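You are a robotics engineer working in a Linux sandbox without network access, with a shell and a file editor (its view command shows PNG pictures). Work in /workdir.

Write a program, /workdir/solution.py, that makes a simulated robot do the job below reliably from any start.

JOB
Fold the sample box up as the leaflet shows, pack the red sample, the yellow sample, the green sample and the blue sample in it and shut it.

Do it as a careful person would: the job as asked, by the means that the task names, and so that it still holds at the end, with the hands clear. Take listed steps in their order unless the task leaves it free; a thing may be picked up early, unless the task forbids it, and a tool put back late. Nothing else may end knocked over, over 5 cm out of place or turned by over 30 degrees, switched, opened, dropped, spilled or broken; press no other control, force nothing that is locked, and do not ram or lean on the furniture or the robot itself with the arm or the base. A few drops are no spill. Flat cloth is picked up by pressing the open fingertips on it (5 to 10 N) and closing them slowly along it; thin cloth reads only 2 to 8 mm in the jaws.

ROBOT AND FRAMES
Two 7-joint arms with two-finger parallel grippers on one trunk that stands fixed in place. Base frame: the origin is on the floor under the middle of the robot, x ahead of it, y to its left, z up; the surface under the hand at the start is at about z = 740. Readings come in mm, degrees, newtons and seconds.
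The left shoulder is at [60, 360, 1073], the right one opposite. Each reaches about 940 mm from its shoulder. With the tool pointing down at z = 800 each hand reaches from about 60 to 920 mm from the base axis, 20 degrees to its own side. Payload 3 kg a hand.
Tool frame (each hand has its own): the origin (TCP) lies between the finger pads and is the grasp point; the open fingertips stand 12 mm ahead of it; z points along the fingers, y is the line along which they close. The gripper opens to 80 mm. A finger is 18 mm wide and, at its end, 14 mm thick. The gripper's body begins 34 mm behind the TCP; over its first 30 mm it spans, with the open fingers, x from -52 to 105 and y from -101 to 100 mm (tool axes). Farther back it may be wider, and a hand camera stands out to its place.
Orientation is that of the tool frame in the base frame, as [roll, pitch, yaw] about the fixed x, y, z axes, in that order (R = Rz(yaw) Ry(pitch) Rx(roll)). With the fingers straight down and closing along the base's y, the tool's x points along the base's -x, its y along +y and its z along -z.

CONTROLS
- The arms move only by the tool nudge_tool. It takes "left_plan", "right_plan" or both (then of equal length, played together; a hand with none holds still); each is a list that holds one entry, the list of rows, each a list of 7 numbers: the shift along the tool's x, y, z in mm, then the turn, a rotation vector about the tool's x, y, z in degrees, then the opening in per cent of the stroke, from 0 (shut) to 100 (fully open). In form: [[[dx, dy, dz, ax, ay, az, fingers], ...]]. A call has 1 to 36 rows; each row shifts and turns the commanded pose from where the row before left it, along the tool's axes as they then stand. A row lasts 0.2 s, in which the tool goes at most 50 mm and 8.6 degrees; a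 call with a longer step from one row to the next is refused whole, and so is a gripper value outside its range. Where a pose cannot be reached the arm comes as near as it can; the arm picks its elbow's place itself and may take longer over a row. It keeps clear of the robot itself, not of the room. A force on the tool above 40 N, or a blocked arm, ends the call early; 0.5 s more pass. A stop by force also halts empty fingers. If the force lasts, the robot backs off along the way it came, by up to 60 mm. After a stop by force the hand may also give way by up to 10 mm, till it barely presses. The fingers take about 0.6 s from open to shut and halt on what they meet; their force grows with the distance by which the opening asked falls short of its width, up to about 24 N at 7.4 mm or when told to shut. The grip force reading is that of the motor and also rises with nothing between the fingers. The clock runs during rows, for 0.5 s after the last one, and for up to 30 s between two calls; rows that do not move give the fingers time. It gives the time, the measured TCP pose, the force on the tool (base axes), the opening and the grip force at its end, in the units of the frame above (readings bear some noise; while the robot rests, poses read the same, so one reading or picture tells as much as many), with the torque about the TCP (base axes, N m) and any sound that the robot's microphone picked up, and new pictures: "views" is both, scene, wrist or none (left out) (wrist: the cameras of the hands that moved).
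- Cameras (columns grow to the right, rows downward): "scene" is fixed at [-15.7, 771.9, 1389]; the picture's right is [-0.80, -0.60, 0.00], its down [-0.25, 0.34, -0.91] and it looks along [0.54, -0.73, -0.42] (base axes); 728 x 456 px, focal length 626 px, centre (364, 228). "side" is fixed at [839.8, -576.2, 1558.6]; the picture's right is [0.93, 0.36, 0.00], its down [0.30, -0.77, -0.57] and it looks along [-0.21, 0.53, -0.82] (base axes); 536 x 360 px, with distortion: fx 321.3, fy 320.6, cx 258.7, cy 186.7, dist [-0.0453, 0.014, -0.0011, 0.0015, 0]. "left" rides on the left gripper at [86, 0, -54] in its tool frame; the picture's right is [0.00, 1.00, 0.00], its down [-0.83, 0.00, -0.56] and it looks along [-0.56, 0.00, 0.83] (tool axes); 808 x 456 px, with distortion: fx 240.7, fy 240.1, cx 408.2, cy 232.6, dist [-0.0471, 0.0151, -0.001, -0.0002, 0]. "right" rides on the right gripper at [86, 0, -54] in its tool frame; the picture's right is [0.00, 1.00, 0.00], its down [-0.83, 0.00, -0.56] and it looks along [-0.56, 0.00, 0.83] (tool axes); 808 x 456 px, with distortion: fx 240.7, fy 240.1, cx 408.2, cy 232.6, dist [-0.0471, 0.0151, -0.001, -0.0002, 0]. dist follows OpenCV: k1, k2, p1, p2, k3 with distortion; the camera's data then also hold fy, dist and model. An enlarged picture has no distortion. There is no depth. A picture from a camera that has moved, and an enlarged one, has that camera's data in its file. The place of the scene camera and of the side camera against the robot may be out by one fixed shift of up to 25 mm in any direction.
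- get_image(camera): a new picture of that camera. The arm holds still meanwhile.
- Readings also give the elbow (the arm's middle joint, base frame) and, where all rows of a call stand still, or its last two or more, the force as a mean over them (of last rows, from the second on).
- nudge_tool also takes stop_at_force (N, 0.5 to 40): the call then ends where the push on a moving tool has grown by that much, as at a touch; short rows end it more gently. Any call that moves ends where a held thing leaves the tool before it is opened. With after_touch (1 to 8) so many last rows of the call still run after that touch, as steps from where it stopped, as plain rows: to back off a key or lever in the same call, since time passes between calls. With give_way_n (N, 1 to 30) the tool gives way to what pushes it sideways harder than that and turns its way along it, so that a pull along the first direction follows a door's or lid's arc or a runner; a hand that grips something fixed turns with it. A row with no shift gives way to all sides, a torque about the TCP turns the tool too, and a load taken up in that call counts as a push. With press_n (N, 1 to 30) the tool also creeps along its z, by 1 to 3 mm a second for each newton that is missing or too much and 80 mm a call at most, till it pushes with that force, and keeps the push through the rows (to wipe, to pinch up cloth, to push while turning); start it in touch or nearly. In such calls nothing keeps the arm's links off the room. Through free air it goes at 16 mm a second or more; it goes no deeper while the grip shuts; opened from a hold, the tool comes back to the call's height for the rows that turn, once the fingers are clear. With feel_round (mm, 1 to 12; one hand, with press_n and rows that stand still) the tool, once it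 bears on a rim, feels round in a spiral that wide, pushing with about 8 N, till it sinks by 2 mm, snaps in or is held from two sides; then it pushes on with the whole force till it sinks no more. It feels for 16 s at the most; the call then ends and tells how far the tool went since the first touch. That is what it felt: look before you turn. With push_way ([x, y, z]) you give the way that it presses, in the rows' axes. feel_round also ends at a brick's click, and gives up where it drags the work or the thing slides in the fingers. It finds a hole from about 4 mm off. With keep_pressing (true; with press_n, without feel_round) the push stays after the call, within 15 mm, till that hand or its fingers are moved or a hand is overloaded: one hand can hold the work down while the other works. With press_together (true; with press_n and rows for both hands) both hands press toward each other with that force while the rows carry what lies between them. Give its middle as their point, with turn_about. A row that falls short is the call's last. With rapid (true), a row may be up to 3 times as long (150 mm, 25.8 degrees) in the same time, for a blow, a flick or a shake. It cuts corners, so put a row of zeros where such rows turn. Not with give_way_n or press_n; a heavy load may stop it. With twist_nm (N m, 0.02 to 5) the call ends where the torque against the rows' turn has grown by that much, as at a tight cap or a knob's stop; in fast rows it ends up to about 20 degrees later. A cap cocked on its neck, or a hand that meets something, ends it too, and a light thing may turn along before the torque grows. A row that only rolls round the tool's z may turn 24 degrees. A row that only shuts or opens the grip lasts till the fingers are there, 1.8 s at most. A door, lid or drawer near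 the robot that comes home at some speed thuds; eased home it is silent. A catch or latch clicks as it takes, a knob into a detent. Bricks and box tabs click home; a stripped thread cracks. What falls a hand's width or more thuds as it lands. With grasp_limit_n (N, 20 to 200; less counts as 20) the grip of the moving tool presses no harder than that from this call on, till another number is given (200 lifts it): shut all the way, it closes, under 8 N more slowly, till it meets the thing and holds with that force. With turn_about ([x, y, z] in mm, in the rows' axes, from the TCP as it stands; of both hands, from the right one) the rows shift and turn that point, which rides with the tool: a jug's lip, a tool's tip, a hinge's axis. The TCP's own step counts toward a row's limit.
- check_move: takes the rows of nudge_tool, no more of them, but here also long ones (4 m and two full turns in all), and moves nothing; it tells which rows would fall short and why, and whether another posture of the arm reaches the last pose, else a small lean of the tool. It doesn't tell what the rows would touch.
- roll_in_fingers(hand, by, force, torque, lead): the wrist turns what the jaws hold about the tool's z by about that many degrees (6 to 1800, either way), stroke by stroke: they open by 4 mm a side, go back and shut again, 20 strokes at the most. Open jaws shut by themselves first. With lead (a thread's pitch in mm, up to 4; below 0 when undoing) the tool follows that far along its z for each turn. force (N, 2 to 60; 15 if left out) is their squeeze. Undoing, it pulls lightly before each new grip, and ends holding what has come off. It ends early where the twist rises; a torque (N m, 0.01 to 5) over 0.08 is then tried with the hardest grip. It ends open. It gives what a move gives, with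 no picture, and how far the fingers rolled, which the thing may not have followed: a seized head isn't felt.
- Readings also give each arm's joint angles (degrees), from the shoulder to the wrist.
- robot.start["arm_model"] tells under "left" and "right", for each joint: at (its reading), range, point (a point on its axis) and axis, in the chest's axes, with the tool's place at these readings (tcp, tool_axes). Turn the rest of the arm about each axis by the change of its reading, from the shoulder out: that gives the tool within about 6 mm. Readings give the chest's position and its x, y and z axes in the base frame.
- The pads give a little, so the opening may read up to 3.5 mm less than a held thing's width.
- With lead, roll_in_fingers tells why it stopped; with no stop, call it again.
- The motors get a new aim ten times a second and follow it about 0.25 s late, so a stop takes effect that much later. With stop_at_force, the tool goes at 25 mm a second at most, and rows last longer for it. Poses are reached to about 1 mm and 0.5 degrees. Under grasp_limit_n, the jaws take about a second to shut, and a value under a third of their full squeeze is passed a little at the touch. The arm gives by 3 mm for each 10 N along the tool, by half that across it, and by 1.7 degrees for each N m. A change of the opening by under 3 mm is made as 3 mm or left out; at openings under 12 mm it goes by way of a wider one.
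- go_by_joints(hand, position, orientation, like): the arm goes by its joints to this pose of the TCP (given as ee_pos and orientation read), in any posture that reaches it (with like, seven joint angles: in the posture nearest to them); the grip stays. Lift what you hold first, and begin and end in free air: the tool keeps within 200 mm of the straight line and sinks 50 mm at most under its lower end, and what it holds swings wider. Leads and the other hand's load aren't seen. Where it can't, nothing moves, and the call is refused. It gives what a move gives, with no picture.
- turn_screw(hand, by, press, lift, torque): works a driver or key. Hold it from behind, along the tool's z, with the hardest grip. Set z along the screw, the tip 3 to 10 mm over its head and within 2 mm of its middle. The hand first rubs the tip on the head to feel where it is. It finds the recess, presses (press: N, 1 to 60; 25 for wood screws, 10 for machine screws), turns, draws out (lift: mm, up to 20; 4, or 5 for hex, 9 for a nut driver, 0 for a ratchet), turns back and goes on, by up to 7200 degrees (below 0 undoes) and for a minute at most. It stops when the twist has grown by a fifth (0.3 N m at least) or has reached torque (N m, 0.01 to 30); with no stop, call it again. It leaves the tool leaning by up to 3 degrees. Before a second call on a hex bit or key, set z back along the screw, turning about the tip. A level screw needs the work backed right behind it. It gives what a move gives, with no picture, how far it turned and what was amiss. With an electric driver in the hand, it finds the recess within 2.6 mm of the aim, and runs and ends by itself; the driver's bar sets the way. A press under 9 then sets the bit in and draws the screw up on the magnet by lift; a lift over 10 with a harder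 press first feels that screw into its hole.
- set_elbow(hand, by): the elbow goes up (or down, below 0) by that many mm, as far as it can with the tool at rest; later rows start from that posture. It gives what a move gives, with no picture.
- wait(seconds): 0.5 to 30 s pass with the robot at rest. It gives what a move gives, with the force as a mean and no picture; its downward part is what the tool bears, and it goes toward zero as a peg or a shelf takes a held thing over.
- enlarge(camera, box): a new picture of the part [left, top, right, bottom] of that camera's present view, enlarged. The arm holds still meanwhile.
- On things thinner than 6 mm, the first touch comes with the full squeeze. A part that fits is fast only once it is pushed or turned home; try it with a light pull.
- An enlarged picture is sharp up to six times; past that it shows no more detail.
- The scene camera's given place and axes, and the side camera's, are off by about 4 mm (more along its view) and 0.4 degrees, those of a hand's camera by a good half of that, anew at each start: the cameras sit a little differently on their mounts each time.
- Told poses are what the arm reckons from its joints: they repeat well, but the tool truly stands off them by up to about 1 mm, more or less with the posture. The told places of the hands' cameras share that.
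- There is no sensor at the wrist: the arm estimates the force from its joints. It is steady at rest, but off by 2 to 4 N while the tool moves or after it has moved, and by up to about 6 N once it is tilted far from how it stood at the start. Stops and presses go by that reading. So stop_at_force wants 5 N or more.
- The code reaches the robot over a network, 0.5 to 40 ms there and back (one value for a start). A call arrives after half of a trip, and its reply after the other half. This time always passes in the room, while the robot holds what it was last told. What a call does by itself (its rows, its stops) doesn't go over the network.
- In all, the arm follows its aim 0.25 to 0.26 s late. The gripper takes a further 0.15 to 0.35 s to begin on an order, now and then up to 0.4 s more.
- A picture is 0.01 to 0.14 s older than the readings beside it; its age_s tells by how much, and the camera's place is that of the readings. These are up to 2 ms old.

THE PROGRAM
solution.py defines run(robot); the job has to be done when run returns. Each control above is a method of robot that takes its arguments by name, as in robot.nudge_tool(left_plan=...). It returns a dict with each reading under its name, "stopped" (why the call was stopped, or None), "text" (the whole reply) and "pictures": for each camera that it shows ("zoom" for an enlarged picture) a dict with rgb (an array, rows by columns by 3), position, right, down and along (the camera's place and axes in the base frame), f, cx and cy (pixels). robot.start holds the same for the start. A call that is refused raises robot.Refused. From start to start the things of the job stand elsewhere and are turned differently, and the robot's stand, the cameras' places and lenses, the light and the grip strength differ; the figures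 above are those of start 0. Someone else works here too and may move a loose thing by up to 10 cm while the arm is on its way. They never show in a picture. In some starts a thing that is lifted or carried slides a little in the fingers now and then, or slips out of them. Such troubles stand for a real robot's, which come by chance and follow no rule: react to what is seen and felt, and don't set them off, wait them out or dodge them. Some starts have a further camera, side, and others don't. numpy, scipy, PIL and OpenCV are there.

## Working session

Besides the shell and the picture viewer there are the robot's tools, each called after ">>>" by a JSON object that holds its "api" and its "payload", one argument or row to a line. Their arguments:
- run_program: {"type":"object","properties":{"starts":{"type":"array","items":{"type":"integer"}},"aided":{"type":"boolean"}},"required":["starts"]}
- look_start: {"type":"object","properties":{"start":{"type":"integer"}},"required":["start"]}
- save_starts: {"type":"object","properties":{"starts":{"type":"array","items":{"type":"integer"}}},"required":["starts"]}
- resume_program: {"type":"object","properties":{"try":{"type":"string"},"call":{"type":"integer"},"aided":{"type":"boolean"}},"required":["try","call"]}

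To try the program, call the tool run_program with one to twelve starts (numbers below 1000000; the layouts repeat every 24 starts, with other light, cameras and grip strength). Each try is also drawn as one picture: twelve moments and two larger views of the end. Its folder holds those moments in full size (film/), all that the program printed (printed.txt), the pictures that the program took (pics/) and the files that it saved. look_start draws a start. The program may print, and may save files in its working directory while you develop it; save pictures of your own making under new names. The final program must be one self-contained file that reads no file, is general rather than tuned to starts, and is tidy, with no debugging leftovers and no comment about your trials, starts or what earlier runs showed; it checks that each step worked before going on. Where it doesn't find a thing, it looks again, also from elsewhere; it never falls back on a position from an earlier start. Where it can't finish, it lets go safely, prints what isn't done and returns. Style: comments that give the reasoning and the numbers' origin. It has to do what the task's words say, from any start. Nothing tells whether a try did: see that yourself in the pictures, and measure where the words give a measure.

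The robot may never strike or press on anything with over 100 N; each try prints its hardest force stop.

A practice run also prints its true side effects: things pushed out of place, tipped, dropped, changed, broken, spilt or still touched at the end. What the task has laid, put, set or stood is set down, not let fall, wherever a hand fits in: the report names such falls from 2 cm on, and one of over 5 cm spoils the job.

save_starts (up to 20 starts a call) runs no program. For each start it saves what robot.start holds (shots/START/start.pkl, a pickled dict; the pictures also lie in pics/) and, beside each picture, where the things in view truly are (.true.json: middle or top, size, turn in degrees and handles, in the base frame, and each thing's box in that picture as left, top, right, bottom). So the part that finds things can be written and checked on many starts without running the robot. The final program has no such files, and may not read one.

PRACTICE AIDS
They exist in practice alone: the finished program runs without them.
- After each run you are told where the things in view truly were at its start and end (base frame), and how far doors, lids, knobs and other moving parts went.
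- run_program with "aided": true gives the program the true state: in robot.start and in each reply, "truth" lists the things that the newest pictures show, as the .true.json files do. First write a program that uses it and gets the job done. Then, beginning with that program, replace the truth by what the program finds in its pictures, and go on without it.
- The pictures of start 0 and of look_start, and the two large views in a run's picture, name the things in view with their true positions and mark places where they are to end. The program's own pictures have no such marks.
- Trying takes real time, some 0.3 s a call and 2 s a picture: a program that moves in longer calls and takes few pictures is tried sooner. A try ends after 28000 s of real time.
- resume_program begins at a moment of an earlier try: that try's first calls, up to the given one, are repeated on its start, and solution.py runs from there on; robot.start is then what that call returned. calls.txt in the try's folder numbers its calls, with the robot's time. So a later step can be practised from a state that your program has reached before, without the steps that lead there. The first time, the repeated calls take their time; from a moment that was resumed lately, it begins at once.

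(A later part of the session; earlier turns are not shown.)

>>> {"api": "run_program", "payload": {
  "starts": [100,101,107,109,113,115,112,108,104,116,106,98],
  "aided": true
}}

```text
start 100: the program ran to its end; ended at 2121 s after 1003 calls; force stops 0; side effects: none; picture: runs/089_start100/film.png
truly, at the start (base frame, mm): sample box middle [725.0, -116.0, 741.0], turned -167.0 degrees; red sample middle [603.0, 107.0, 755.0], turned -53.0 degrees; sample box inside top [725.0, -117.0, 743.0], turned -167.0 degrees; yellow sample middle [762.0, 137.0, 755.0], turned -68.0 degrees; green sample middle [630.0, 211.0, 755.0], turned 126.0 degrees; blue sample middle [922.0, 167.0, 755.0], turned -140.0 degrees; piston needle middle [447.0, 310.0, 772.0], turned 90.0 degrees; piston needle middle [447.0, 360.0, 772.0], turned 90.0 degrees; piston needle middle [447.0, 410.0, 772.0], turned 90.0 degrees; valve spring middle [399.0, 310.0, 760.0], turned 90.0 degrees; valve spring middle [399.0, 360.0, 760.0], turned 90.0 degrees; needle stand middle [423.0, 360.0, 757.0], turned -90.0 degrees; valve spring middle [399.0, 410.0, 760.0], turned 90.0 degrees; blue bonnet middle [463.0, 490.0, 770.0], turned 90.0 degrees; sample box right side middle [614.0, -142.0, 741.0], turned to 0.0 degrees (shut 90.0, open 0.0); sample box right back ear middle [636.0, -233.0, 741.0], turned to 0.0 degrees (shut 90.0, open 0.0)
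truly, at the end (base frame, mm): sample box middle [621.0, -148.0, 741.0], turned -180.0 degrees; red sample middle [659.0, -171.0, 758.0], turned -4.0 degrees; sample box inside top [621.0, -150.0, 743.0], turned -180.0 degrees; yellow sample middle [662.0, -126.0, 758.0], turned 0.0 degrees; green sample middle [586.0, -171.0, 758.0], turned -179.0 degrees; blue sample middle [586.0, -126.0, 758.0], turned -180.0 degrees; sample box lid middle [621.0, -156.0, 785.0], turned to 93.6 degrees (shut 90.0, open 0.0); sample box back wall middle [621.0, -221.0, 764.0], turned to 87.3 degrees (shut 90.0, open 0.0); sample box right back ear middle [555.0, -217.0, 764.0], turned to 89.4 degrees (shut 90.0, open 0.0); sample box right lid wing middle [535.0, -153.0, 768.0], turned to 94.2 degrees (shut 90.0, open 0.0); sample box wall top middle [621.0, -80.0, 787.0], turned to 80.6 degrees (shut 90.0, open 0.0); sample box right side middle [529.0, -149.0, 764.0], turned to 89.6 degrees (shut 90.0, open 0.0); sample box left back ear middle [688.0, -217.0, 764.0], turned to 89.4 degrees (shut 90.0, open 0.0); sample box left lid wing middle [706.0, -153.0, 769.0], turned to 96.5 degrees (shut 90.0, open 0.0); sample box lid flap middle [621.0, -88.0, 766.0], turned to 86.0 degrees (shut 90.0, open 0.0); sample box inner wall middle [621.0, -84.0, 765.0], turned to 98.3 degrees (shut 90.0, open 0.0)
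truly, parts that move: sample box right side turns from 90 (shut) to 0 (open) degrees: 0 at the start, -0.8 to 149.8 on the way, 89.6 at the end; sample box right back ear turns from 90 (shut) to 0 (open) degrees: 0 at the start, -41.3 to 167.2 on the way, 89.4 at the end; sample box right lid wing turns from 90 (shut) to 0 (open) degrees: 0 at the start, 0 to 158.9 on the way, 94.2 at the end; sample box inner wall turns from 90 (shut) to 0 (open) degrees: 0 at the start, -1 to 108.3 on the way, 98.3 at the end; sample box right front ear turns from 90 (shut) to 0 (open) degrees: -0 at the start, -41.3 to 153.3 on the way, 89.6 at the end; sample box wall top turns from 90 (shut) to 0 (open) degrees: -0 at the start, -0.1 to 98.8 on the way, 80.6 at the end; sample box lid turns from 90 (shut) to 0 (open) degrees: -0 at the start, -1 to 93.6 on the way, 93.6 at the end; sample box back wall turns from 90 (shut) to 0 (open) degrees: -0 at the start, -0.3 to 90.6 on the way, 87.3 at the end

start 101: the program ran to its end; ended at 1572 s after 754 calls; force stops 0; side effects: none; picture: runs/089_start101/film.png
truly, at the start (base frame, mm): sample box middle [679.0, -192.0, 741.0], turned -170.0 degrees; red sample middle [829.0, -5.0, 755.0], turned -24.0 degrees; sample box inside top [679.0, -193.0, 743.0], turned -170.0 degrees; yellow sample middle [731.0, 60.0, 755.0], turned 165.0 degrees; green sample middle [731.0, 161.0, 755.0], turned -9.0 degrees; blue sample middle [842.0, 92.0, 755.0], turned -96.0 degrees; sample box right back ear middle [583.0, -304.0, 741.0], turned to 0.0 degrees (shut 90.0, open 0.0); sample box right lid wing middle [609.0, -393.0, 741.0], turned to 0.0 degrees (shut 90.0, open 0.0); sample box right side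 middle [567.0, -211.0, 741.0], turned to 0.0 degrees (shut 90.0, open 0.0); sample box back wall middle [695.0, -285.0, 741.0], turned to -0.0 degrees (shut 90.0, open 0.0); sample box lid middle [711.0, -372.0, 741.0], turned to -0.0 degrees (shut 90.0, open 0.0); piston needle middle [447.0, 260.0, 772.0], turned 90.0 degrees; piston needle middle [447.0, 310.0, 772.0], turned 90.0 degrees; piston needle middle [447.0, 360.0, 772.0], turned 90.0 degrees; sample box lid flap middle [725.0, -456.0, 741.0], turned to 0.0 degrees (shut 90.0, open 0.0); sample box right front ear middle [550.0, -116.0, 741.0], turned to -0.0 degrees (shut 90.0, open 0.0)
truly, at the end (base frame, mm): sample box middle [620.0, -173.0, 741.0], turned -180.0 degrees; red sample middle [660.0, -198.0, 758.0], turned 0.0 degrees; sample box inside top [620.0, -174.0, 743.0], turned -180.0 degrees; yellow sample middle [656.0, -150.0, 758.0], turned -179.0 degrees; green sample middle [586.0, -199.0, 758.0], turned -1.0 degrees; blue sample middle [581.0, -152.0, 758.0], turned 0.0 degrees; sample box lid middle [620.0, -180.0, 785.0], turned to 93.6 degrees (shut 90.0, open 0.0); sample box back wall middle [620.0, -245.0, 764.0], turned to 87.3 degrees (shut 90.0, open 0.0); sample box right back ear middle [554.0, -241.0, 764.0], turned to 89.4 degrees (shut 90.0, open 0.0); sample box right lid wing middle [535.0, -177.0, 768.0], turned to 95.7 degrees (shut 90.0, open 0.0); sample box wall top middle [620.0, -104.0, 787.0], turned to 80.4 degrees (shut 90.0, open 0.0); sample box left back ear middle [686.0, -241.0, 764.0], turned to 89.4 degrees (shut 90.0, open 0.0); sample box right side middle [529.0, -173.0, 764.0], turned to 90.7 degrees (shut 90.0, open 0.0); sample box left lid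 wing middle [706.0, -177.0, 768.0], turned to 94.8 degrees (shut 90.0, open 0.0); sample box lid flap middle [620.0, -112.0, 766.0], turned to 86.0 degrees (shut 90.0, open 0.0); sample box inner wall middle [620.0, -108.0, 766.0], turned to 98.5 degrees (shut 90.0, open 0.0)
truly, parts that move: sample box right back ear turns from 90 (shut) to 0 (open) degrees: 0 at the start, -68 to 165.9 on the way, 89.4 at the end; sample box right lid wing turns from 90 (shut) to 0 (open) degrees: 0 at the start, 0 to 161 on the way, 95.7 at the end; sample box right side turns from 90 (shut) to 0 (open) degrees: 0 at the start, -1.1 to 157.4 on the way, 90.7 at the end; sample box back wall turns from 90 (shut) to 0 (open) degrees: -0 at the start, -0.2 to 90.6 on the way, 87.3 at the end; sample box lid turns from 90 (shut) to 0 (open) degrees: -0 at the start, -2.2 to 93.6 on the way, 93.6 at the end; sample box lid flap turns from 90 (shut) to 0 (open) degrees: 0 at the start, 0 to 125.7 on the way, 86 at the end; sample box right front ear turns from 90 (shut) to 0 (open) degrees: -0 at the start, -68 to 152.8 on the way, 89.6 at the end; sample box left back ear turns from 90 (shut) to 0 (open) degrees: 0 at the start, -28.4 to 166.7 on the way, 89.4 at the end

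start 107: the program ran to its end; ended at 2060 s after 943 calls; force stops 1, the hardest at 41 N; side effects: none; picture: runs/089_start107/film.png
truly, at the start (base frame, mm): sample box middle [699.0, -31.0, 741.0], turned 165.0 degrees; red sample middle [600.0, 188.0, 755.0], turned -114.0 degrees; sample box inside top [698.0, -33.0, 743.0], turned 165.0 degrees; yellow sample middle [681.0, 185.0, 755.0], turned -86.0 degrees; green sample middle [916.0, 159.0, 755.0], turned 11.0 degrees; blue sample middle [762.0, 209.0, 755.0], turned -173.0 degrees; sample box right lid wing middle [551.0, -186.0, 741.0], turned to 0.0 degrees (shut 90.0, open 0.0); sample box right back ear middle [565.0, -94.0, 741.0], turned to 0.0 degrees (shut 90.0, open 0.0); sample box lid middle [653.0, -209.0, 741.0], turned to -0.0 degrees (shut 90.0, open 0.0); piston needle middle [447.0, 310.0, 772.0], turned 90.0 degrees; piston needle middle [447.0, 360.0, 772.0], turned 90.0 degrees; sample box lid flap middle [632.0, -291.0, 741.0], turned to 0.0 degrees (shut 90.0, open 0.0); sample box back wall middle [675.0, -123.0, 741.0], turned to -0.0 degrees (shut 90.0, open 0.0); piston needle middle [447.0, 410.0, 772.0], turned 90.0 degrees; valve spring middle [399.0, 310.0, 760.0], turned 90.0 degrees; valve spring middle [399.0, 360.0, 760.0], turned 90.0 degrees
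truly, at the end (base frame, mm): sample box middle [623.0, -44.0, 741.0], turned 180.0 degrees; red sample middle [663.0, -92.0, 758.0], turned -169.0 degrees; sample box inside top [623.0, -46.0, 743.0], turned 180.0 degrees; yellow sample middle [658.0, -22.0, 758.0], turned 178.0 degrees; green sample middle [584.0, -83.0, 758.0], turned -6.0 degrees; blue sample middle [583.0, -22.0, 758.0], turned -180.0 degrees; sample box lid flap middle [622.0, -125.0, 916.0], turned to 46.5 degrees (shut 90.0, open 0.0); sample box lid middle [622.0, -144.0, 838.0], turned to 51.6 degrees (shut 90.0, open 0.0); sample box right lid wing middle [536.0, -126.0, 840.0], turned to 91.7 degrees (shut 90.0, open 0.0); sample box left lid wing middle [709.0, -127.0, 840.0], turned to 92.4 degrees (shut 90.0, open 0.0); sample box right back ear middle [556.0, -113.0, 764.0], turned to 88.6 degrees (shut 90.0, open 0.0); sample box back wall middle [622.0, -132.0, 757.0], turned to 42.7 degrees (shut 90.0, open 0.0); sample box left back ear middle [689.0, -114.0, 764.0], turned to 88.5 degrees (shut 90.0, open 0.0); piston needle middle [447.0, 360.0, 772.0], turned 90.0 degrees; piston needle middle [447.0, 310.0, 772.0], turned 90.0 degrees; piston needle middle [447.0, 410.0, 772.0], turned 90.0 degrees
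truly, parts that move: sample box right lid wing turns from 90 (shut) to 0 (open) degrees: 0 at the start, 0 to 159.9 on the way, 91.7 at the end; sample box right back ear turns from 90 (shut) to 0 (open) degrees: 0 at the start, -39.6 to 168.3 on the way, 88.6 at the end; sample box lid turns from 90 (shut) to 0 (open) degrees: -0 at the start, -3.5 to 87.4 on the way, 51.6 at the end; sample box lid flap turns from 90 (shut) to 0 (open) degrees: 0 at the start, 0 to 130.6 on the way, 46.5 at the end; sample box back wall turns from 90 (shut) to 0 (open) degrees: -0 at the start, -0.2 to 90.6 on the way, 42.7 at the end; sample box right front ear turns from 90 (shut) to 0 (open) degrees: -0 at the start, -39.7 to 151.4 on the way, 89.6 at the end; sample box right side turns from 90 (shut) to 0 (open) degrees: 0 at the start, -0.2 to 149.4 on the way, 89.5 at the end; sample box inner wall turns from 90 (shut) to 0 (open) degrees: 0 at the start, 0 to 109 on the way, 98.9 at the end

start 109: the program ran to its end; ended at 1534 s after 721 calls; force stops 0; side effects: none; picture: runs/089_start109/film.png
truly, at the start (base frame, mm): sample box middle [686.0, -272.0, 741.0], turned 169.0 degrees; red sample middle [631.0, -23.0, 755.0], turned -105.0 degrees; sample box inside top [686.0, -274.0, 743.0], turned 169.0 degrees; yellow sample middle [768.0, -55.0, 755.0], turned 66.0 degrees; green sample middle [836.0, -105.0, 755.0], turned 109.0 degrees; blue sample middle [709.0, 36.0, 755.0], turned -125.0 degrees; paint strainer middle [383.0, 460.0, 766.0], turned 90.0 degrees; sample box right lid wing middle [549.0, -435.0, 741.0], turned to 0.0 degrees (shut 90.0, open 0.0); sample box right back ear middle [556.0, -342.0, 741.0], turned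 to 0.0 degrees (shut 90.0, open 0.0); valve seat middle [383.0, 343.0, 752.0], turned 90.0 degrees; sample box lid middle [651.0, -452.0, 741.0], turned to -0.0 degrees (shut 90.0, open 0.0); sample box back wall middle [668.0, -365.0, 741.0], turned to -0.0 degrees (shut 90.0, open 0.0); sample box right side middle [574.0, -250.0, 741.0], turned to 0.0 degrees (shut 90.0, open 0.0); sample box lid flap middle [635.0, -535.0, 741.0], turned to 0.0 degrees (shut 90.0, open 0.0); blue bonnet middle [463.0, 290.0, 770.0], turned 90.0 degrees; valve seat middle [383.0, 285.0, 752.0], turned 90.0 degrees
truly, at the end (base frame, mm): sample box middle [623.0, -227.0, 741.0], turned -179.0 degrees; red sample middle [664.0, -251.0, 758.0], turned -179.0 degrees; sample box inside top [623.0, -229.0, 743.0], turned -179.0 degrees; yellow sample middle [657.0, -205.0, 758.0], turned -179.0 degrees; green sample middle [588.0, -253.0, 758.0], turned -179.0 degrees; blue sample middle [585.0, -206.0, 758.0], turned -179.0 degrees; sample box lid middle [623.0, -234.0, 783.0], turned to 95.2 degrees (shut 90.0, open 0.0); sample box back wall middle [624.0, -299.0, 764.0], turned to 87.4 degrees (shut 90.0, open 0.0); sample box right back ear middle [558.0, -296.0, 764.0], turned to 89.7 degrees (shut 90.0, open 0.0); sample box right lid wing middle [537.0, -233.0, 766.0], turned to 93.7 degrees (shut 90.0, open 0.0); sample box wall top middle [622.0, -158.0, 787.0], turned to 84.2 degrees (shut 90.0, open 0.0); sample box right side middle [531.0, -228.0, 764.0], turned to 89.8 degrees (shut 90.0, open 0.0); sample box left back ear middle [690.0, -294.0, 764.0], turned to 89.4 degrees (shut 90.0, open 0.0); sample box left lid wing middle [708.0, -230.0, 766.0], turned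 to 96.6 degrees (shut 90.0, open 0.0); piston needle middle [447.0, 110.0, 772.0], turned 90.0 degrees; sample box inner wall middle [622.0, -162.0, 765.0], turned to 94.8 degrees (shut 90.0, open 0.0)
truly, parts that move: sample box right lid wing turns from 90 (shut) to 0 (open) degrees: 0 at the start, 0 to 157.9 on the way, 93.7 at the end; sample box right back ear turns from 90 (shut) to 0 (open) degrees: 0 at the start, -27.9 to 169.8 on the way, 89.7 at the end; sample box lid turns from 90 (shut) to 0 (open) degrees: -0 at the start, -4.7 to 95.2 on the way, 95.2 at the end; sample box back wall turns from 90 (shut) to 0 (open) degrees: -0 at the start, -0.1 to 90.6 on the way, 87.4 at the end; sample box right side turns from 90 (shut) to 0 (open) degrees: 0 at the start, -1.5 to 146.7 on the way, 89.8 at the end; sample box lid flap turns from 90 (shut) to 0 (open) degrees: 0 at the start, 0 to 125.2 on the way, 84.4 at the end; sample box front wall turns from 90 (shut) to 0 (open) degrees: -0 at the start, -0 to 91 on the way, 89.4 at the end; sample box left back ear turns from 90 (shut) to 0 (open) degrees: 0 at the start, -48 to 164.3 on the way, 89.4 at the end

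start 113: the program ran to its end; ended at 1742 s after 778 calls; force stops 0; side effects: none; picture: runs/089_start113/film.png
truly, at the start (base frame, mm): sample box middle [708.0, -108.0, 741.0], turned -179.0 degrees; red sample middle [612.0, 122.0, 755.0], turned 142.0 degrees; sample box inside top [708.0, -110.0, 743.0], turned -179.0 degrees; yellow sample middle [747.0, 193.0, 755.0], turned 75.0 degrees; green sample middle [734.0, 108.0, 755.0], turned -154.0 degrees; blue sample middle [834.0, 86.0, 755.0], turned 89.0 degrees; sample box right back ear middle [596.0, -203.0, 741.0], turned to 0.0 degrees (shut 90.0, open 0.0); sample box right lid wing middle [607.0, -296.0, 741.0], turned to 0.0 degrees (shut 90.0, open 0.0); sample box right side middle [594.0, -110.0, 741.0], turned to 0.0 degrees (shut 90.0, open 0.0); piston needle middle [447.0, 310.0, 772.0], turned 90.0 degrees; sample box back wall middle [709.0, -202.0, 741.0], turned to -0.0 degrees (shut 90.0, open 0.0); piston needle middle [447.0, 360.0, 772.0], turned 90.0 degrees; sample box lid middle [711.0, -291.0, 741.0], turned to -0.0 degrees (shut 90.0, open 0.0); piston needle middle [447.0, 410.0, 772.0], turned 90.0 degrees; sample box right front ear middle [593.0, -13.0, 741.0], turned to -0.0 degrees (shut 90.0, open 0.0); valve spring middle [399.0, 310.0, 760.0], turned 90.0 degrees
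truly, at the end (base frame, mm): sample box middle [629.0, -17.0, 741.0], turned -180.0 degrees; red sample middle [666.0, -51.0, 758.0], turned -165.0 degrees; sample box inside top [629.0, -18.0, 743.0], turned -180.0 degrees; yellow sample middle [668.0, -7.0, 758.0], turned 0.0 degrees; green sample middle [590.0, -51.0, 758.0], turned -179.0 degrees; blue sample middle [593.0, 7.0, 758.0], turned -179.0 degrees; sample box lid flap middle [629.0, -94.0, 920.0], turned to -36.7 degrees (shut 90.0, open 0.0); sample box lid middle [629.0, -103.0, 839.0], turned to 56.8 degrees (shut 90.0, open 0.0); sample box right lid wing middle [543.0, -86.0, 838.0], turned to 91.2 degrees (shut 90.0, open 0.0); sample box left lid wing middle [715.0, -85.0, 838.0], turned to 93.6 degrees (shut 90.0, open 0.0); piston needle middle [447.0, 310.0, 772.0], turned 90.0 degrees; piston needle middle [447.0, 360.0, 772.0], turned 90.0 degrees; sample box back wall middle [629.0, -104.0, 758.0], turned to 47.1 degrees (shut 90.0, open 0.0); sample box right back ear middle [563.0, -85.0, 764.0], turned to 91.2 degrees (shut 90.0, open 0.0); valve spring middle [399.0, 310.0, 760.0], turned 90.0 degrees; sample box left back ear middle [695.0, -84.0, 763.0], turned to 91.3 degrees (shut 90.0, open 0.0)
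truly, parts that move: sample box right back ear turns from 90 (shut) to 0 (open) degrees: 0 at the start, -57 to 167.6 on the way, 91.2 at the end; sample box right lid wing turns from 90 (shut) to 0 (open) degrees: 0 at the start, 0 to 161 on the way, 91.2 at the end; sample box right side turns from 90 (shut) to 0 (open) degrees: 0 at the start, -0.4 to 154.1 on the way, 90.3 at the end; sample box back wall turns from 90 (shut) to 0 (open) degrees: -0 at the start, -0.4 to 90.6 on the way, 47.1 at the end; sample box lid turns from 90 (shut) to 0 (open) degrees: -0 at the start, -1.5 to 96 on the way, 56.8 at the end; sample box right front ear turns from 90 (shut) to 0 (open) degrees: -0 at the start, -57 to 150.2 on the way, 89.6 at the end; sample box lid flap turns from 90 (shut) to 0 (open) degrees: 0 at the start, -102 to 128.3 on the way, -36.7 at the end; sample box inner wall turns from 90 (shut) to 0 (open) degrees: 0 at the start, 0 to 108.9 on the way, 86.3 at the end

start 115: the program ran to its end; ended at 1534 s after 697 calls; force stops 1, the hardest at 40 N; side effects: none; picture: runs/089_start115/film.png
truly, at the start (base frame, mm): sample box middle [735.0, -196.0, 741.0], turned -179.0 degrees; red sample middle [679.0, 60.0, 755.0], turned -126.0 degrees; sample box inside top [735.0, -198.0, 743.0], turned -179.0 degrees; yellow sample middle [595.0, 102.0, 755.0], turned -72.0 degrees; green sample middle [831.0, 23.0, 755.0], turned -108.0 degrees; blue sample middle [783.0, 118.0, 755.0], turned 85.0 degrees; sample box right side middle [621.0, -198.0, 741.0], turned to 0.0 degrees (shut 90.0, open 0.0); piston needle middle [447.0, 260.0, 772.0], turned 90.0 degrees; sample box right back ear middle [622.0, -292.0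, 741.0], turned to 0.0 degrees (shut 90.0, open 0.0); piston needle middle [447.0, 310.0, 772.0], turned 90.0 degrees; sample box right front ear middle [619.0, -101.0, 741.0], turned to -0.0 degrees (shut 90.0, open 0.0); piston needle middle [447.0, 360.0, 772.0], turned 90.0 degrees; sample box right lid wing middle [634.0, -384.0, 741.0], turned to 0.0 degrees (shut 90.0, open 0.0); valve spring middle [399.0, 260.0, 760.0], turned 90.0 degrees; valve spring middle [399.0, 310.0, 760.0], turned 90.0 degrees; needle stand middle [423.0, 310.0, 757.0], turned -90.0 degrees
truly, at the end (base frame, mm): sample box middle [620.0, -180.0, 741.0], turned -179.0 degrees; red sample middle [660.0, -201.0, 758.0], turned -179.0 degrees; sample box inside top [620.0, -182.0, 743.0], turned -179.0 degrees; yellow sample middle [657.0, -157.0, 758.0], turned 0.0 degrees; green sample middle [584.0, -227.0, 758.0], turned -168.0 degrees; blue sample middle [581.0, -160.0, 758.0], turned 0.0 degrees; sample box lid middle [620.0, -187.0, 786.0], turned to 93.4 degrees (shut 90.0, open 0.0); sample box back wall middle [621.0, -253.0, 764.0], turned to 87.3 degrees (shut 90.0, open 0.0); sample box right back ear middle [555.0, -249.0, 764.0], turned to 90.4 degrees (shut 90.0, open 0.0); sample box right lid wing middle [535.0, -185.0, 769.0], turned to 95.4 degrees (shut 90.0, open 0.0); sample box wall top middle [619.0, -111.0, 787.0], turned to 84.8 degrees (shut 90.0, open 0.0); sample box right side middle [529.0, -181.0, 764.0], turned to 89.9 degrees (shut 90.0, open 0.0); sample box left back ear middle [687.0, -247.0, 764.0], turned to 90.4 degrees (shut 90.0, open 0.0); sample box lid flap middle [619.0, -120.0, 767.0], turned to 86.2 degrees (shut 90.0, open 0.0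); sample box left lid wing middle [706.0, -184.0, 769.0], turned to 94.4 degrees (shut 90.0, open 0.0); sample box inner wall middle [619.0, -115.0, 765.0], turned to 94.2 degrees (shut 90.0, open 0.0)
truly, parts that move: sample box right side turns from 90 (shut) to 0 (open) degrees: 0 at the start, -0.3 to 150.7 on the way, 89.9 at the end; sample box right back ear turns from 90 (shut) to 0 (open) degrees: 0 at the start, -44.4 to 166.3 on the way, 90.4 at the end; sample box right front ear turns from 90 (shut) to 0 (open) degrees: -0 at the start, -44.5 to 149.9 on the way, 89.6 at the end; sample box right lid wing turns from 90 (shut) to 0 (open) degrees: 0 at the start, 0 to 160.6 on the way, 95.4 at the end; sample box back wall turns from 90 (shut) to 0 (open) degrees: -0 at the start, -0.2 to 90.6 on the way, 87.3 at the end; sample box lid turns from 90 (shut) to 0 (open) degrees: -0 at the start, -3.8 to 93.4 on the way, 93.4 at the end; sample box front wall turns from 90 (shut) to 0 (open) degrees: -0 at the start, -0 to 90.7 on the way, 89.4 at the end; sample box left side turns from 90 (shut) to 0 (open) degrees: 0 at the start, 0 to 149.5 on the way, 89.7 at the end

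start 112: the program ran to its end; ended at 1643 s after 762 calls; force stops 0; side effects: none; picture: runs/089_start112/film.png
truly, at the start (base frame, mm): sample box middle [714.0, -124.0, 741.0], turned -179.0 degrees; red sample middle [554.0, 130.0, 755.0], turned -1.0 degrees; sample box inside top [714.0, -125.0, 743.0], turned -179.0 degrees; yellow sample middle [894.0, 59.0, 755.0], turned -73.0 degrees; green sample middle [542.0, 24.0, 755.0], turned 91.0 degrees; blue sample middle [835.0, 68.0, 755.0], turned 79.0 degrees; sample box right lid wing middle [615.0, -312.0, 741.0], turned to 0.0 degrees (shut 90.0, open 0.0); sample box right back ear middle [603.0, -220.0, 741.0], turned to 0.0 degrees (shut 90.0, open 0.0); sample box lid middle [719.0, -307.0, 741.0], turned to -0.0 degrees (shut 90.0, open 0.0); sample box back wall middle [717.0, -218.0, 741.0], turned to -0.0 degrees (shut 90.0, open 0.0); sample box right side middle [600.0, -126.0, 741.0], turned to 0.0 degrees (shut 90.0, open 0.0); sample box lid flap middle [721.0, -391.0, 741.0], turned to 0.0 degrees (shut 90.0, open 0.0); piston needle middle [397.0, 210.0, 772.0], turned 90.0 degrees; sample box left lid wing middle [823.0, -307.0, 741.0], turned to 0.0 degrees (shut 90.0, open 0.0); piston needle middle [397.0, 260.0, 772.0], turned 90.0 degrees; sample box left back ear middle [830.0, -214.0, 741.0], turned to 0.0 degrees (shut 90.0, open 0.0)
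truly, at the end (base frame, mm): sample box middle [600.0, -167.0, 741.0], turned -180.0 degrees; red sample middle [641.0, -187.0, 758.0], turned 1.0 degrees; sample box inside top [600.0, -168.0, 743.0], turned -180.0 degrees; yellow sample middle [640.0, -142.0, 758.0], turned 0.0 degrees; green sample middle [562.0, -190.0, 758.0], turned 0.0 degrees; blue sample middle [561.0, -145.0, 758.0], turned -180.0 degrees; sample box lid middle [600.0, -174.0, 786.0], turned to 93.3 degrees (shut 90.0, open 0.0); sample box back wall middle [600.0, -239.0, 764.0], turned to 87.3 degrees (shut 90.0, open 0.0); sample box right back ear middle [534.0, -235.0, 764.0], turned to 90.5 degrees (shut 90.0, open 0.0); sample box right lid wing middle [515.0, -172.0, 769.0], turned to 96.2 degrees (shut 90.0, open 0.0); sample box wall top middle [600.0, -98.0, 787.0], turned to 83.8 degrees (shut 90.0, open 0.0); sample box left back ear middle [666.0, -235.0, 764.0], turned to 90.2 degrees (shut 90.0, open 0.0); sample box right side middle [509.0, -167.0, 764.0], turned to 90.6 degrees (shut 90.0, open 0.0); sample box left lid wing middle [685.0, -171.0, 769.0], turned to 96.4 degrees (shut 90.0, open 0.0); sample box lid flap middle [600.0, -106.0, 767.0], turned to 86.3 degrees (shut 90.0, open 0.0); sample box inner wall middle [600.0, -102.0, 765.0], turned to 95.3 degrees (shut 90.0, open 0.0)
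truly, parts that move: sample box right lid wing turns from 90 (shut) to 0 (open) degrees: 0 at the start, 0 to 161.9 on the way, 96.2 at the end; sample box right back ear turns from 90 (shut) to 0 (open) degrees: 0 at the start, -69.2 to 167.4 on the way, 90.5 at the end; sample box lid turns from 90 (shut) to 0 (open) degrees: -0 at the start, -4.4 to 93.3 on the way, 93.3 at the end; sample box back wall turns from 90 (shut) to 0 (open) degrees: -0 at the start, -9.5 to 90.6 on the way, 87.3 at the end; sample box right side turns from 90 (shut) to 0 (open) degrees: 0 at the start, -0.1 to 157.8 on the way, 90.6 at the end; sample box lid flap turns from 90 (shut) to 0 (open) degrees: 0 at the start, 0 to 131 on the way, 86.3 at the end; sample box left lid wing turns from 90 (shut) to 0 (open) degrees: 0 at the start, 0 to 162.3 on the way, 96.4 at the end; sample box left back ear turns from 90 (shut) to 0 (open) degrees: 0 at the start, -34.3 to 169 on the way, 90.2 at the end

start 108: the program ran to its end; ended at 1558 s after 696 calls; force stops 0; side effects: none; picture: runs/089_start108/film.png
truly, at the start (base frame, mm): sample box middle [665.0, -275.0, 741.0], turned 178.0 degrees; red sample middle [569.0, -59.0, 755.0], turned 75.0 degrees; sample box inside top [664.0, -277.0, 743.0], turned 178.0 degrees; yellow sample middle [895.0, -137.0, 755.0], turned -149.0 degrees; green sample middle [636.0, -43.0, 755.0], turned -105.0 degrees; blue sample middle [739.0, -36.0, 755.0], turned 98.0 degrees; piston needle middle [397.0, 110.0, 772.0], turned 90.0 degrees; sample box right back ear middle [547.0, -365.0, 741.0], turned to 0.0 degrees (shut 90.0, open 0.0); piston needle middle [397.0, 160.0, 772.0], turned 90.0 degrees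; sample box right lid wing middle [554.0, -458.0, 741.0], turned to 0.0 degrees (shut 90.0, open 0.0); sample box right side middle [550.0, -271.0, 741.0], turned to 0.0 degrees (shut 90.0, open 0.0); valve spring middle [349.0, 110.0, 760.0], turned 90.0 degrees; piston needle middle [397.0, 210.0, 772.0], turned 90.0 degrees; sample box back wall middle [661.0, -370.0, 741.0], turned to -0.0 degrees (shut 90.0, open 0.0); valve spring middle [349.0, 160.0, 760.0], turned 90.0 degrees; needle stand middle [373.0, 160.0, 757.0], turned -90.0 degrees
truly, at the end (base frame, mm): sample box middle [602.0, -223.0, 741.0], turned -180.0 degrees; red sample middle [639.0, -247.0, 758.0], turned -1.0 degrees; sample box inside top [602.0, -225.0, 743.0], turned -180.0 degrees; yellow sample middle [638.0, -202.0, 758.0], turned -180.0 degrees; green sample middle [564.0, -246.0, 758.0], turned 180.0 degrees; blue sample middle [563.0, -200.0, 758.0], turned 180.0 degrees; sample box lid middle [602.0, -230.0, 785.0], turned to 94.1 degrees (shut 90.0, open 0.0); sample box back wall middle [602.0, -295.0, 764.0], turned to 87.3 degrees (shut 90.0, open 0.0); sample box right back ear middle [536.0, -291.0, 764.0], turned to 89.7 degrees (shut 90.0, open 0.0); sample box right lid wing middle [516.0, -228.0, 768.0], turned to 93.3 degrees (shut 90.0, open 0.0); sample box wall top middle [602.0, -154.0, 787.0], turned to 85.3 degrees (shut 90.0, open 0.0); sample box right side middle [510.0, -223.0, 764.0], turned to 89.6 degrees (shut 90.0, open 0.0); sample box left back ear middle [668.0, -291.0, 764.0], turned to 89.4 degrees (shut 90.0, open 0.0); sample box left lid wing middle [687.0, -227.0, 768.0], turned to 97.6 degrees (shut 90.0, open 0.0); sample box lid flap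 middle [602.0, -163.0, 765.0], turned to 85.5 degrees (shut 90.0, open 0.0); sample box inner wall middle [602.0, -158.0, 765.0], turned to 93.7 degrees (shut 90.0, open 0.0)
truly, parts that move: sample box right back ear turns from 90 (shut) to 0 (open) degrees: 0 at the start, -27.9 to 168.1 on the way, 89.7 at the end; sample box right lid wing turns from 90 (shut) to 0 (open) degrees: 0 at the start, 0 to 157.2 on the way, 93.3 at the end; sample box right side turns from 90 (shut) to 0 (open) degrees: 0 at the start, 0 to 146.6 on the way, 89.6 at the end; sample box back wall turns from 90 (shut) to 0 (open) degrees: -0 at the start, -0.1 to 90.6 on the way, 87.3 at the end; sample box right front ear turns from 90 (shut) to 0 (open) degrees: -0 at the start, -27.9 to 154.1 on the way, 89.6 at the end; sample box front wall turns from 90 (shut) to 0 (open) degrees: -0 at the start, -0 to 91.1 on the way, 89.4 at the end; sample box inner wall turns from 90 (shut) to 0 (open) degrees: 0 at the start, -0.7 to 109.9 on the way, 93.7 at the end; sample box lid turns from 90 (shut) to 0 (open) degrees: 0 at the start, -5.4 to 94.1 on the way, 94.1 at the end

start 104: the program ran to its end; ended at 1493 s after 695 calls; force stops 0; side effects: none; picture: runs/089_start104/film.png
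truly, at the start (base frame, mm): sample box middle [650.0, -245.0, 741.0], turned -169.0 degrees; red sample middle [660.0, 96.0, 755.0], turned 15.0 degrees; sample box inside top [650.0, -247.0, 743.0], turned -169.0 degrees; yellow sample middle [591.0, -15.0, 755.0], turned -133.0 degrees; green sample middle [753.0, -14.0, 755.0], turned -131.0 degrees; blue sample middle [871.0, 40.0, 755.0], turned 45.0 degrees; sample box right side middle [538.0, -266.0, 741.0], turned to 0.0 degrees (shut 90.0, open 0.0); sample box right back ear middle [555.0, -358.0, 741.0], turned to 0.0 degrees (shut 90.0, open 0.0); sample box right front ear middle [520.0, -171.0, 741.0], turned to -0.0 degrees (shut 90.0, open 0.0); sample box back wall middle [667.0, -338.0, 741.0], turned to -0.0 degrees (shut 90.0, open 0.0); sample box right lid wing middle [582.0, -447.0, 741.0], turned to 0.0 degrees (shut 90.0, open 0.0); sample box front wall middle [633.0, -152.0, 741.0], turned to -0.0 degrees (shut 90.0, open 0.0); sample box lid middle [684.0, -425.0, 741.0], turned to -0.0 degrees (shut 90.0, open 0.0); sample box wall top middle [628.0, -127.0, 741.0], turned to -0.0 degrees (shut 90.0, open 0.0); piston needle middle [397.0, 210.0, 772.0], turned 90.0 degrees; sample box inner wall middle [623.0, -102.0, 741.0], turned to 0.0 degrees (shut 90.0, open 0.0)
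truly, at the end (base frame, mm): sample box middle [602.0, -188.0, 741.0], turned -180.0 degrees; red sample middle [642.0, -210.0, 758.0], turned 1.0 degrees; sample box inside top [602.0, -189.0, 743.0], turned -180.0 degrees; yellow sample middle [641.0, -165.0, 758.0], turned -180.0 degrees; green sample middle [566.0, -235.0, 758.0], turned -168.0 degrees; blue sample middle [565.0, -167.0, 758.0], turned -179.0 degrees; sample box lid middle [602.0, -195.0, 785.0], turned to 93.6 degrees (shut 90.0, open 0.0); sample box back wall middle [602.0, -260.0, 764.0], turned to 87.3 degrees (shut 90.0, open 0.0); sample box right back ear middle [536.0, -256.0, 764.0], turned to 89.9 degrees (shut 90.0, open 0.0); sample box right lid wing middle [516.0, -193.0, 768.0], turned to 94.7 degrees (shut 90.0, open 0.0); sample box wall top middle [601.0, -119.0, 787.0], turned to 80.3 degrees (shut 90.0, open 0.0); sample box right side middle [510.0, -188.0, 764.0], turned to 90.6 degrees (shut 90.0, open 0.0); sample box left back ear middle [668.0, -256.0, 764.0], turned to 89.6 degrees (shut 90.0, open 0.0); sample box lid flap middle [601.0, -128.0, 766.0], turned to 86.0 degrees (shut 90.0, open 0.0); sample box left lid wing middle [687.0, -192.0, 769.0], turned to 95.7 degrees (shut 90.0, open 0.0); sample box inner wall middle [601.0, -123.0, 766.0], turned to 98.6 degrees (shut 90.0, open 0.0)
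truly, parts that move: sample box right side turns from 90 (shut) to 0 (open) degrees: 0 at the start, -0.1 to 155.5 on the way, 90.6 at the end; sample box right back ear turns from 90 (shut) to 0 (open) degrees: 0 at the start, -61.6 to 168.4 on the way, 89.9 at the end; sample box right front ear turns from 90 (shut) to 0 (open) degrees: -0 at the start, -61.6 to 153.4 on the way, 89.6 at the end; sample box back wall turns from 90 (shut) to 0 (open) degrees: -0 at the start, -0.7 to 90.6 on the way, 87.3 at the end; sample box right lid wing turns from 90 (shut) to 0 (open) degrees: 0 at the start, 0 to 159.5 on the way, 94.7 at the end; sample box front wall turns from 90 (shut) to 0 (open) degrees: -0 at the start, -0 to 90.7 on the way, 89.4 at the end; sample box lid turns from 90 (shut) to 0 (open) degrees: -0 at the start, -5.2 to 93.6 on the way, 93.6 at the end; sample box wall top turns from 90 (shut) to 0 (open) degrees: -0 at the start, -0.1 to 98.8 on the way, 80.3 at the end

start 116: the program ran to its end; ended at 1602 s after 754 calls; force stops 0; side effects: none; picture: runs/089_start116/film.png
truly, at the start (base frame, mm): sample box middle [706.0, -304.0, 741.0], turned 176.0 degrees; red sample middle [565.0, -110.0, 755.0], turned -170.0 degrees; sample box inside top [706.0, -305.0, 743.0], turned 176.0 degrees; yellow sample middle [817.0, -70.0, 755.0], turned 14.0 degrees; green sample middle [649.0, -30.0, 755.0], turned -170.0 degrees; blue sample middle [753.0, 34.0, 755.0], turned -39.0 degrees; leaflet middle [737.0, 310.0, 873.0], turned -90.0 degrees; piston needle middle [397.0, 210.0, 772.0], turned 90.0 degrees; piston needle middle [397.0, 160.0, 772.0], turned 90.0 degrees; blue bonnet middle [413.0, 290.0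, 770.0], turned 90.0 degrees; piston needle middle [397.0, 110.0, 772.0], turned 90.0 degrees; needle stand middle [373.0, 160.0, 757.0], turned -90.0 degrees; valve spring middle [349.0, 210.0, 760.0], turned 90.0 degrees; valve spring middle [349.0, 160.0, 760.0], turned 90.0 degrees; sample box right back ear middle [586.0, -388.0, 741.0], turned to 0.0 degrees (shut 90.0, open 0.0); sample box right side middle [593.0, -295.0, 741.0], turned to 0.0 degrees (shut 90.0, open 0.0)
truly, at the end (base frame, mm): sample box middle [598.0, -226.0, 741.0], turned 180.0 degrees; red sample middle [635.0, -251.0, 758.0], turned 0.0 degrees; sample box inside top [598.0, -228.0, 743.0], turned 180.0 degrees; yellow sample middle [640.0, -205.0, 758.0], turned 0.0 degrees; green sample middle [561.0, -263.0, 758.0], turned 177.0 degrees; blue sample middle [557.0, -205.0, 758.0], turned 0.0 degrees; sample box lid middle [598.0, -233.0, 785.0], turned to 93.6 degrees (shut 90.0, open 0.0); sample box back wall middle [598.0, -299.0, 764.0], turned to 87.3 degrees (shut 90.0, open 0.0); sample box right back ear middle [532.0, -294.0, 764.0], turned to 89.4 degrees (shut 90.0, open 0.0); sample box right lid wing middle [513.0, -230.0, 769.0], turned to 95.2 degrees (shut 90.0, open 0.0); sample box wall top middle [599.0, -158.0, 787.0], turned to 86.7 degrees (shut 90.0, open 0.0); sample box left back ear middle [664.0, -295.0, 764.0], turned to 89.4 degrees (shut 90.0, open 0.0); sample box right side middle [507.0, -226.0, 764.0], turned to 90.1 degrees (shut 90.0, open 0.0); sample box left lid wing middle [684.0, -231.0, 769.0], turned to 96.2 degrees (shut 90.0, open 0.0); sample box lid flap middle [599.0, -166.0, 766.0], turned to 86.0 degrees (shut 90.0, open 0.0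); sample box inner wall middle [599.0, -161.0, 765.0], turned to 92.4 degrees (shut 90.0, open 0.0)
truly, parts that move: sample box right back ear turns from 90 (shut) to 0 (open) degrees: 0 at the start, -60.7 to 167.8 on the way, 89.4 at the end; sample box right side turns from 90 (shut) to 0 (open) degrees: 0 at the start, -0.3 to 155.2 on the way, 90.1 at the end; sample box right front ear turns from 90 (shut) to 0 (open) degrees: -0 at the start, -60.8 to 152.9 on the way, 89.6 at the end; sample box back wall turns from 90 (shut) to 0 (open) degrees: -0 at the start, -0.1 to 90.6 on the way, 87.3 at the end; sample box front wall turns from 90 (shut) to 0 (open) degrees: -0 at the start, -0 to 90.6 on the way, 89.4 at the end; sample box lid turns from 90 (shut) to 0 (open) degrees: -0 at the start, -2.3 to 93.6 on the way, 93.6 at the end; sample box left back ear turns from 90 (shut) to 0 (open) degrees: 0 at the start, -43.5 to 168.8 on the way, 89.4 at the end; sample box left side turns from 90 (shut) to 0 (open) degrees: 0 at the start, 0 to 150.5 on the way, 90.1 at the end

start 106: the program ran to its end; ended at 1471 s after 690 calls; force stops 0; side effects: none; picture: runs/089_start106/film.png
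truly, at the start (base frame, mm): sample box middle [651.0, -215.0, 741.0], turned 176.0 degrees; red sample middle [590.0, 57.0, 755.0], turned -100.0 degrees; sample box inside top [651.0, -216.0, 743.0], turned 176.0 degrees; yellow sample middle [539.0, -41.0, 755.0], turned -81.0 degrees; green sample middle [696.0, 89.0, 755.0], turned 166.0 degrees; blue sample middle [703.0, 21.0, 755.0], turned -24.0 degrees; piston needle middle [397.0, 210.0, 772.0], turned 90.0 degrees; sample box right back ear middle [532.0, -301.0, 741.0], turned to 0.0 degrees (shut 90.0, open 0.0); piston needle middle [397.0, 160.0, 772.0], turned 90.0 degrees; piston needle middle [397.0, 260.0, 772.0], turned 90.0 degrees; sample box right lid wing middle [536.0, -394.0, 741.0], turned to 0.0 degrees (shut 90.0, open 0.0); sample box right side middle [538.0, -207.0, 741.0], turned to 0.0 degrees (shut 90.0, open 0.0); sample box back wall middle [645.0, -309.0, 741.0], turned to -0.0 degrees (shut 90.0, open 0.0); blue bonnet middle [413.0, 340.0, 770.0], turned 90.0 degrees; sample box lid middle [640.0, -398.0, 741.0], turned to -0.0 degrees (shut 90.0, open 0.0); needle stand middle [373.0, 210.0, 757.0], turned -90.0 degrees
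truly, at the end (base frame, mm): sample box middle [598.0, -197.0, 741.0], turned -180.0 degrees; red sample middle [640.0, -220.0, 758.0], turned -180.0 degrees; sample box inside top [598.0, -199.0, 743.0], turned -180.0 degrees; yellow sample middle [639.0, -175.0, 758.0], turned -180.0 degrees; green sample middle [562.0, -248.0, 758.0], turned 169.0 degrees; blue sample middle [558.0, -177.0, 758.0], turned 0.0 degrees; sample box lid middle [598.0, -204.0, 784.0], turned to 94.4 degrees (shut 90.0, open 0.0); sample box back wall middle [599.0, -270.0, 764.0], turned to 87.4 degrees (shut 90.0, open 0.0); sample box right back ear middle [533.0, -266.0, 764.0], turned to 89.4 degrees (shut 90.0, open 0.0); sample box right lid wing middle [513.0, -202.0, 767.0], turned to 95.7 degrees (shut 90.0, open 0.0); sample box wall top middle [598.0, -129.0, 787.0], turned to 86.0 degrees (shut 90.0, open 0.0); sample box right side middle [507.0, -198.0, 764.0], turned to 90.7 degrees (shut 90.0, open 0.0); sample box left back ear middle [665.0, -265.0, 764.0], turned to 89.4 degrees (shut 90.0, open 0.0); sample box left lid wing middle [684.0, -201.0, 767.0], turned to 96.2 degrees (shut 90.0, open 0.0); sample box lid flap middle [598.0, -137.0, 764.0], turned to 85.2 degrees (shut 90.0, open 0.0); sample box inner wall middle [598.0, -132.0, 765.0], turned to 93.0 degrees (shut 90.0, open 0.0)
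truly, parts that move: sample box right back ear turns from 90 (shut) to 0 (open) degrees: 0 at the start, -68 to 165.6 on the way, 89.4 at the end; sample box right lid wing turns from 90 (shut) to 0 (open) degrees: 0 at the start, 0 to 161.1 on the way, 95.7 at the end; sample box right side turns from 90 (shut) to 0 (open) degrees: 0 at the start, -0.2 to 157.4 on the way, 90.7 at the end; sample box back wall turns from 90 (shut) to 0 (open) degrees: -0 at the start, -0.2 to 90.6 on the way, 87.4 at the end; sample box lid turns from 90 (shut) to 0 (open) degrees: -0 at the start, -1.7 to 94.4 on the way, 94.4 at the end; sample box left back ear turns from 90 (shut) to 0 (open) degrees: 0 at the start, -45.7 to 169.8 on the way, 89.4 at the end; sample box left side turns from 90 (shut) to 0 (open) degrees: 0 at the start, 0 to 151.1 on the way, 90.1 at the end; sample box front wall turns from 90 (shut) to 0 (open) degrees: -0 at the start, -0 to 90.7 on the way, 89.4 at the end

start 98: the program ran to its end; ended at 928 s after 450 calls; force stops 1, the hardest at 104 N; side effects: none; picture: runs/089_start98/film.png
truly, at the start (base frame, mm): sample box middle [629.0, -302.0, 741.0], turned -164.0 degrees; red sample middle [556.0, 10.0, 755.0], turned -87.0 degrees; sample box inside top [630.0, -304.0, 743.0], turned -164.0 degrees; yellow sample middle [594.0, -89.0, 755.0], turned 4.0 degrees; green sample middle [769.0, -119.0, 755.0], turned 101.0 degrees; blue sample middle [848.0, -84.0, 755.0], turned 35.0 degrees; sample box right side middle [520.0, -334.0, 741.0], turned to 0.0 degrees (shut 90.0, open 0.0); piston needle middle [397.0, 110.0, 772.0], turned 90.0 degrees; sample box right front ear middle [493.0, -241.0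, 741.0], turned to -0.0 degrees (shut 90.0, open 0.0); piston needle middle [397.0, 160.0, 772.0], turned 90.0 degrees; sample box right back ear middle [546.0, -424.0, 741.0], turned to 0.0 degrees (shut 90.0, open 0.0); sample box inner wall middle [589.0, -162.0, 741.0], turned to 0.0 degrees (shut 90.0, open 0.0); piston needle middle [397.0, 210.0, 772.0], turned 90.0 degrees; valve spring middle [349.0, 110.0, 760.0], turned 90.0 degrees; needle stand middle [373.0, 160.0, 757.0], turned -90.0 degrees; sample box wall top middle [596.0, -187.0, 741.0], turned to -0.0 degrees (shut 90.0, open 0.0)
truly, at the end (base frame, mm): sample box middle [607.0, -230.0, 742.0], turned 180.0 degrees; red sample middle [556.0, 10.0, 755.0], turned -87.0 degrees; sample box inside top [607.0, -232.0, 743.0], turned 180.0 degrees; yellow sample middle [712.0, -36.0, 755.0], turned 150.0 degrees; green sample middle [769.0, -119.0, 755.0], turned 101.0 degrees; blue sample middle [848.0, -84.0, 755.0], turned 35.0 degrees; sample box right back ear middle [541.0, -297.0, 764.0], turned to 92.2 degrees (shut 90.0, open 0.0); sample box left back ear middle [673.0, -298.0, 764.0], turned to 91.9 degrees (shut 90.0, open 0.0); sample box back wall middle [607.0, -324.0, 742.0], turned to -0.0 degrees (shut 90.0, open 0.0); sample box lid middle [607.0, -413.0, 742.0], turned to 0.0 degrees (shut 90.0, open 0.0); sample box right side middle [516.0, -230.0, 764.0], turned to 90.2 degrees (shut 90.0, open 0.0); sample box right lid wing middle [503.0, -416.0, 742.0], turned to 0.3 degrees (shut 90.0, open 0.0); sample box wall top middle [607.0, -162.0, 788.0], turned to 70.4 degrees (shut 90.0, open 0.0); sample box left side middle [699.0, -230.0, 764.0], turned to 90.2 degrees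 (shut 90.0, open 0.0); sample box inner wall middle [607.0, -166.0, 767.0], turned to 106.2 degrees (shut 90.0, open 0.0); sample box left lid wing middle [711.0, -417.0, 742.0], turned to 0.0 degrees (shut 90.0, open 0.0)
truly, parts that move: sample box right side turns from 90 (shut) to 0 (open) degrees: 0 at the start, -0.4 to 156.1 on the way, 90.2 at the end; sample box right front ear turns from 90 (shut) to 0 (open) degrees: -0 at the start, -63.8 to 154 on the way, 89.6 at the end; sample box right back ear turns from 90 (shut) to 0 (open) degrees: 0 at the start, -63.8 to 168.8 on the way, 92.2 at the end; sample box inner wall turns from 90 (shut) to 0 (open) degrees: 0 at the start, 0 to 109.4 on the way, 106.2 at the end; sample box wall top turns from 90 (shut) to 0 (open) degrees: -0 at the start, -0.1 to 98.8 on the way, 70.4 at the end; sample box front wall turns from 90 (shut) to 0 (open) degrees: -0 at the start, -0 to 90.6 on the way, 89.5 at the end; sample box back wall turns from 90 (shut) to 0 (open) degrees: -0 at the start, -0.1 to 0.8 on the way, -0 at the end; sample box lid turns from 90 (shut) to 0 (open) degrees: -0 at the start, -0 to 0.3 on the way, 0 at the end
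```

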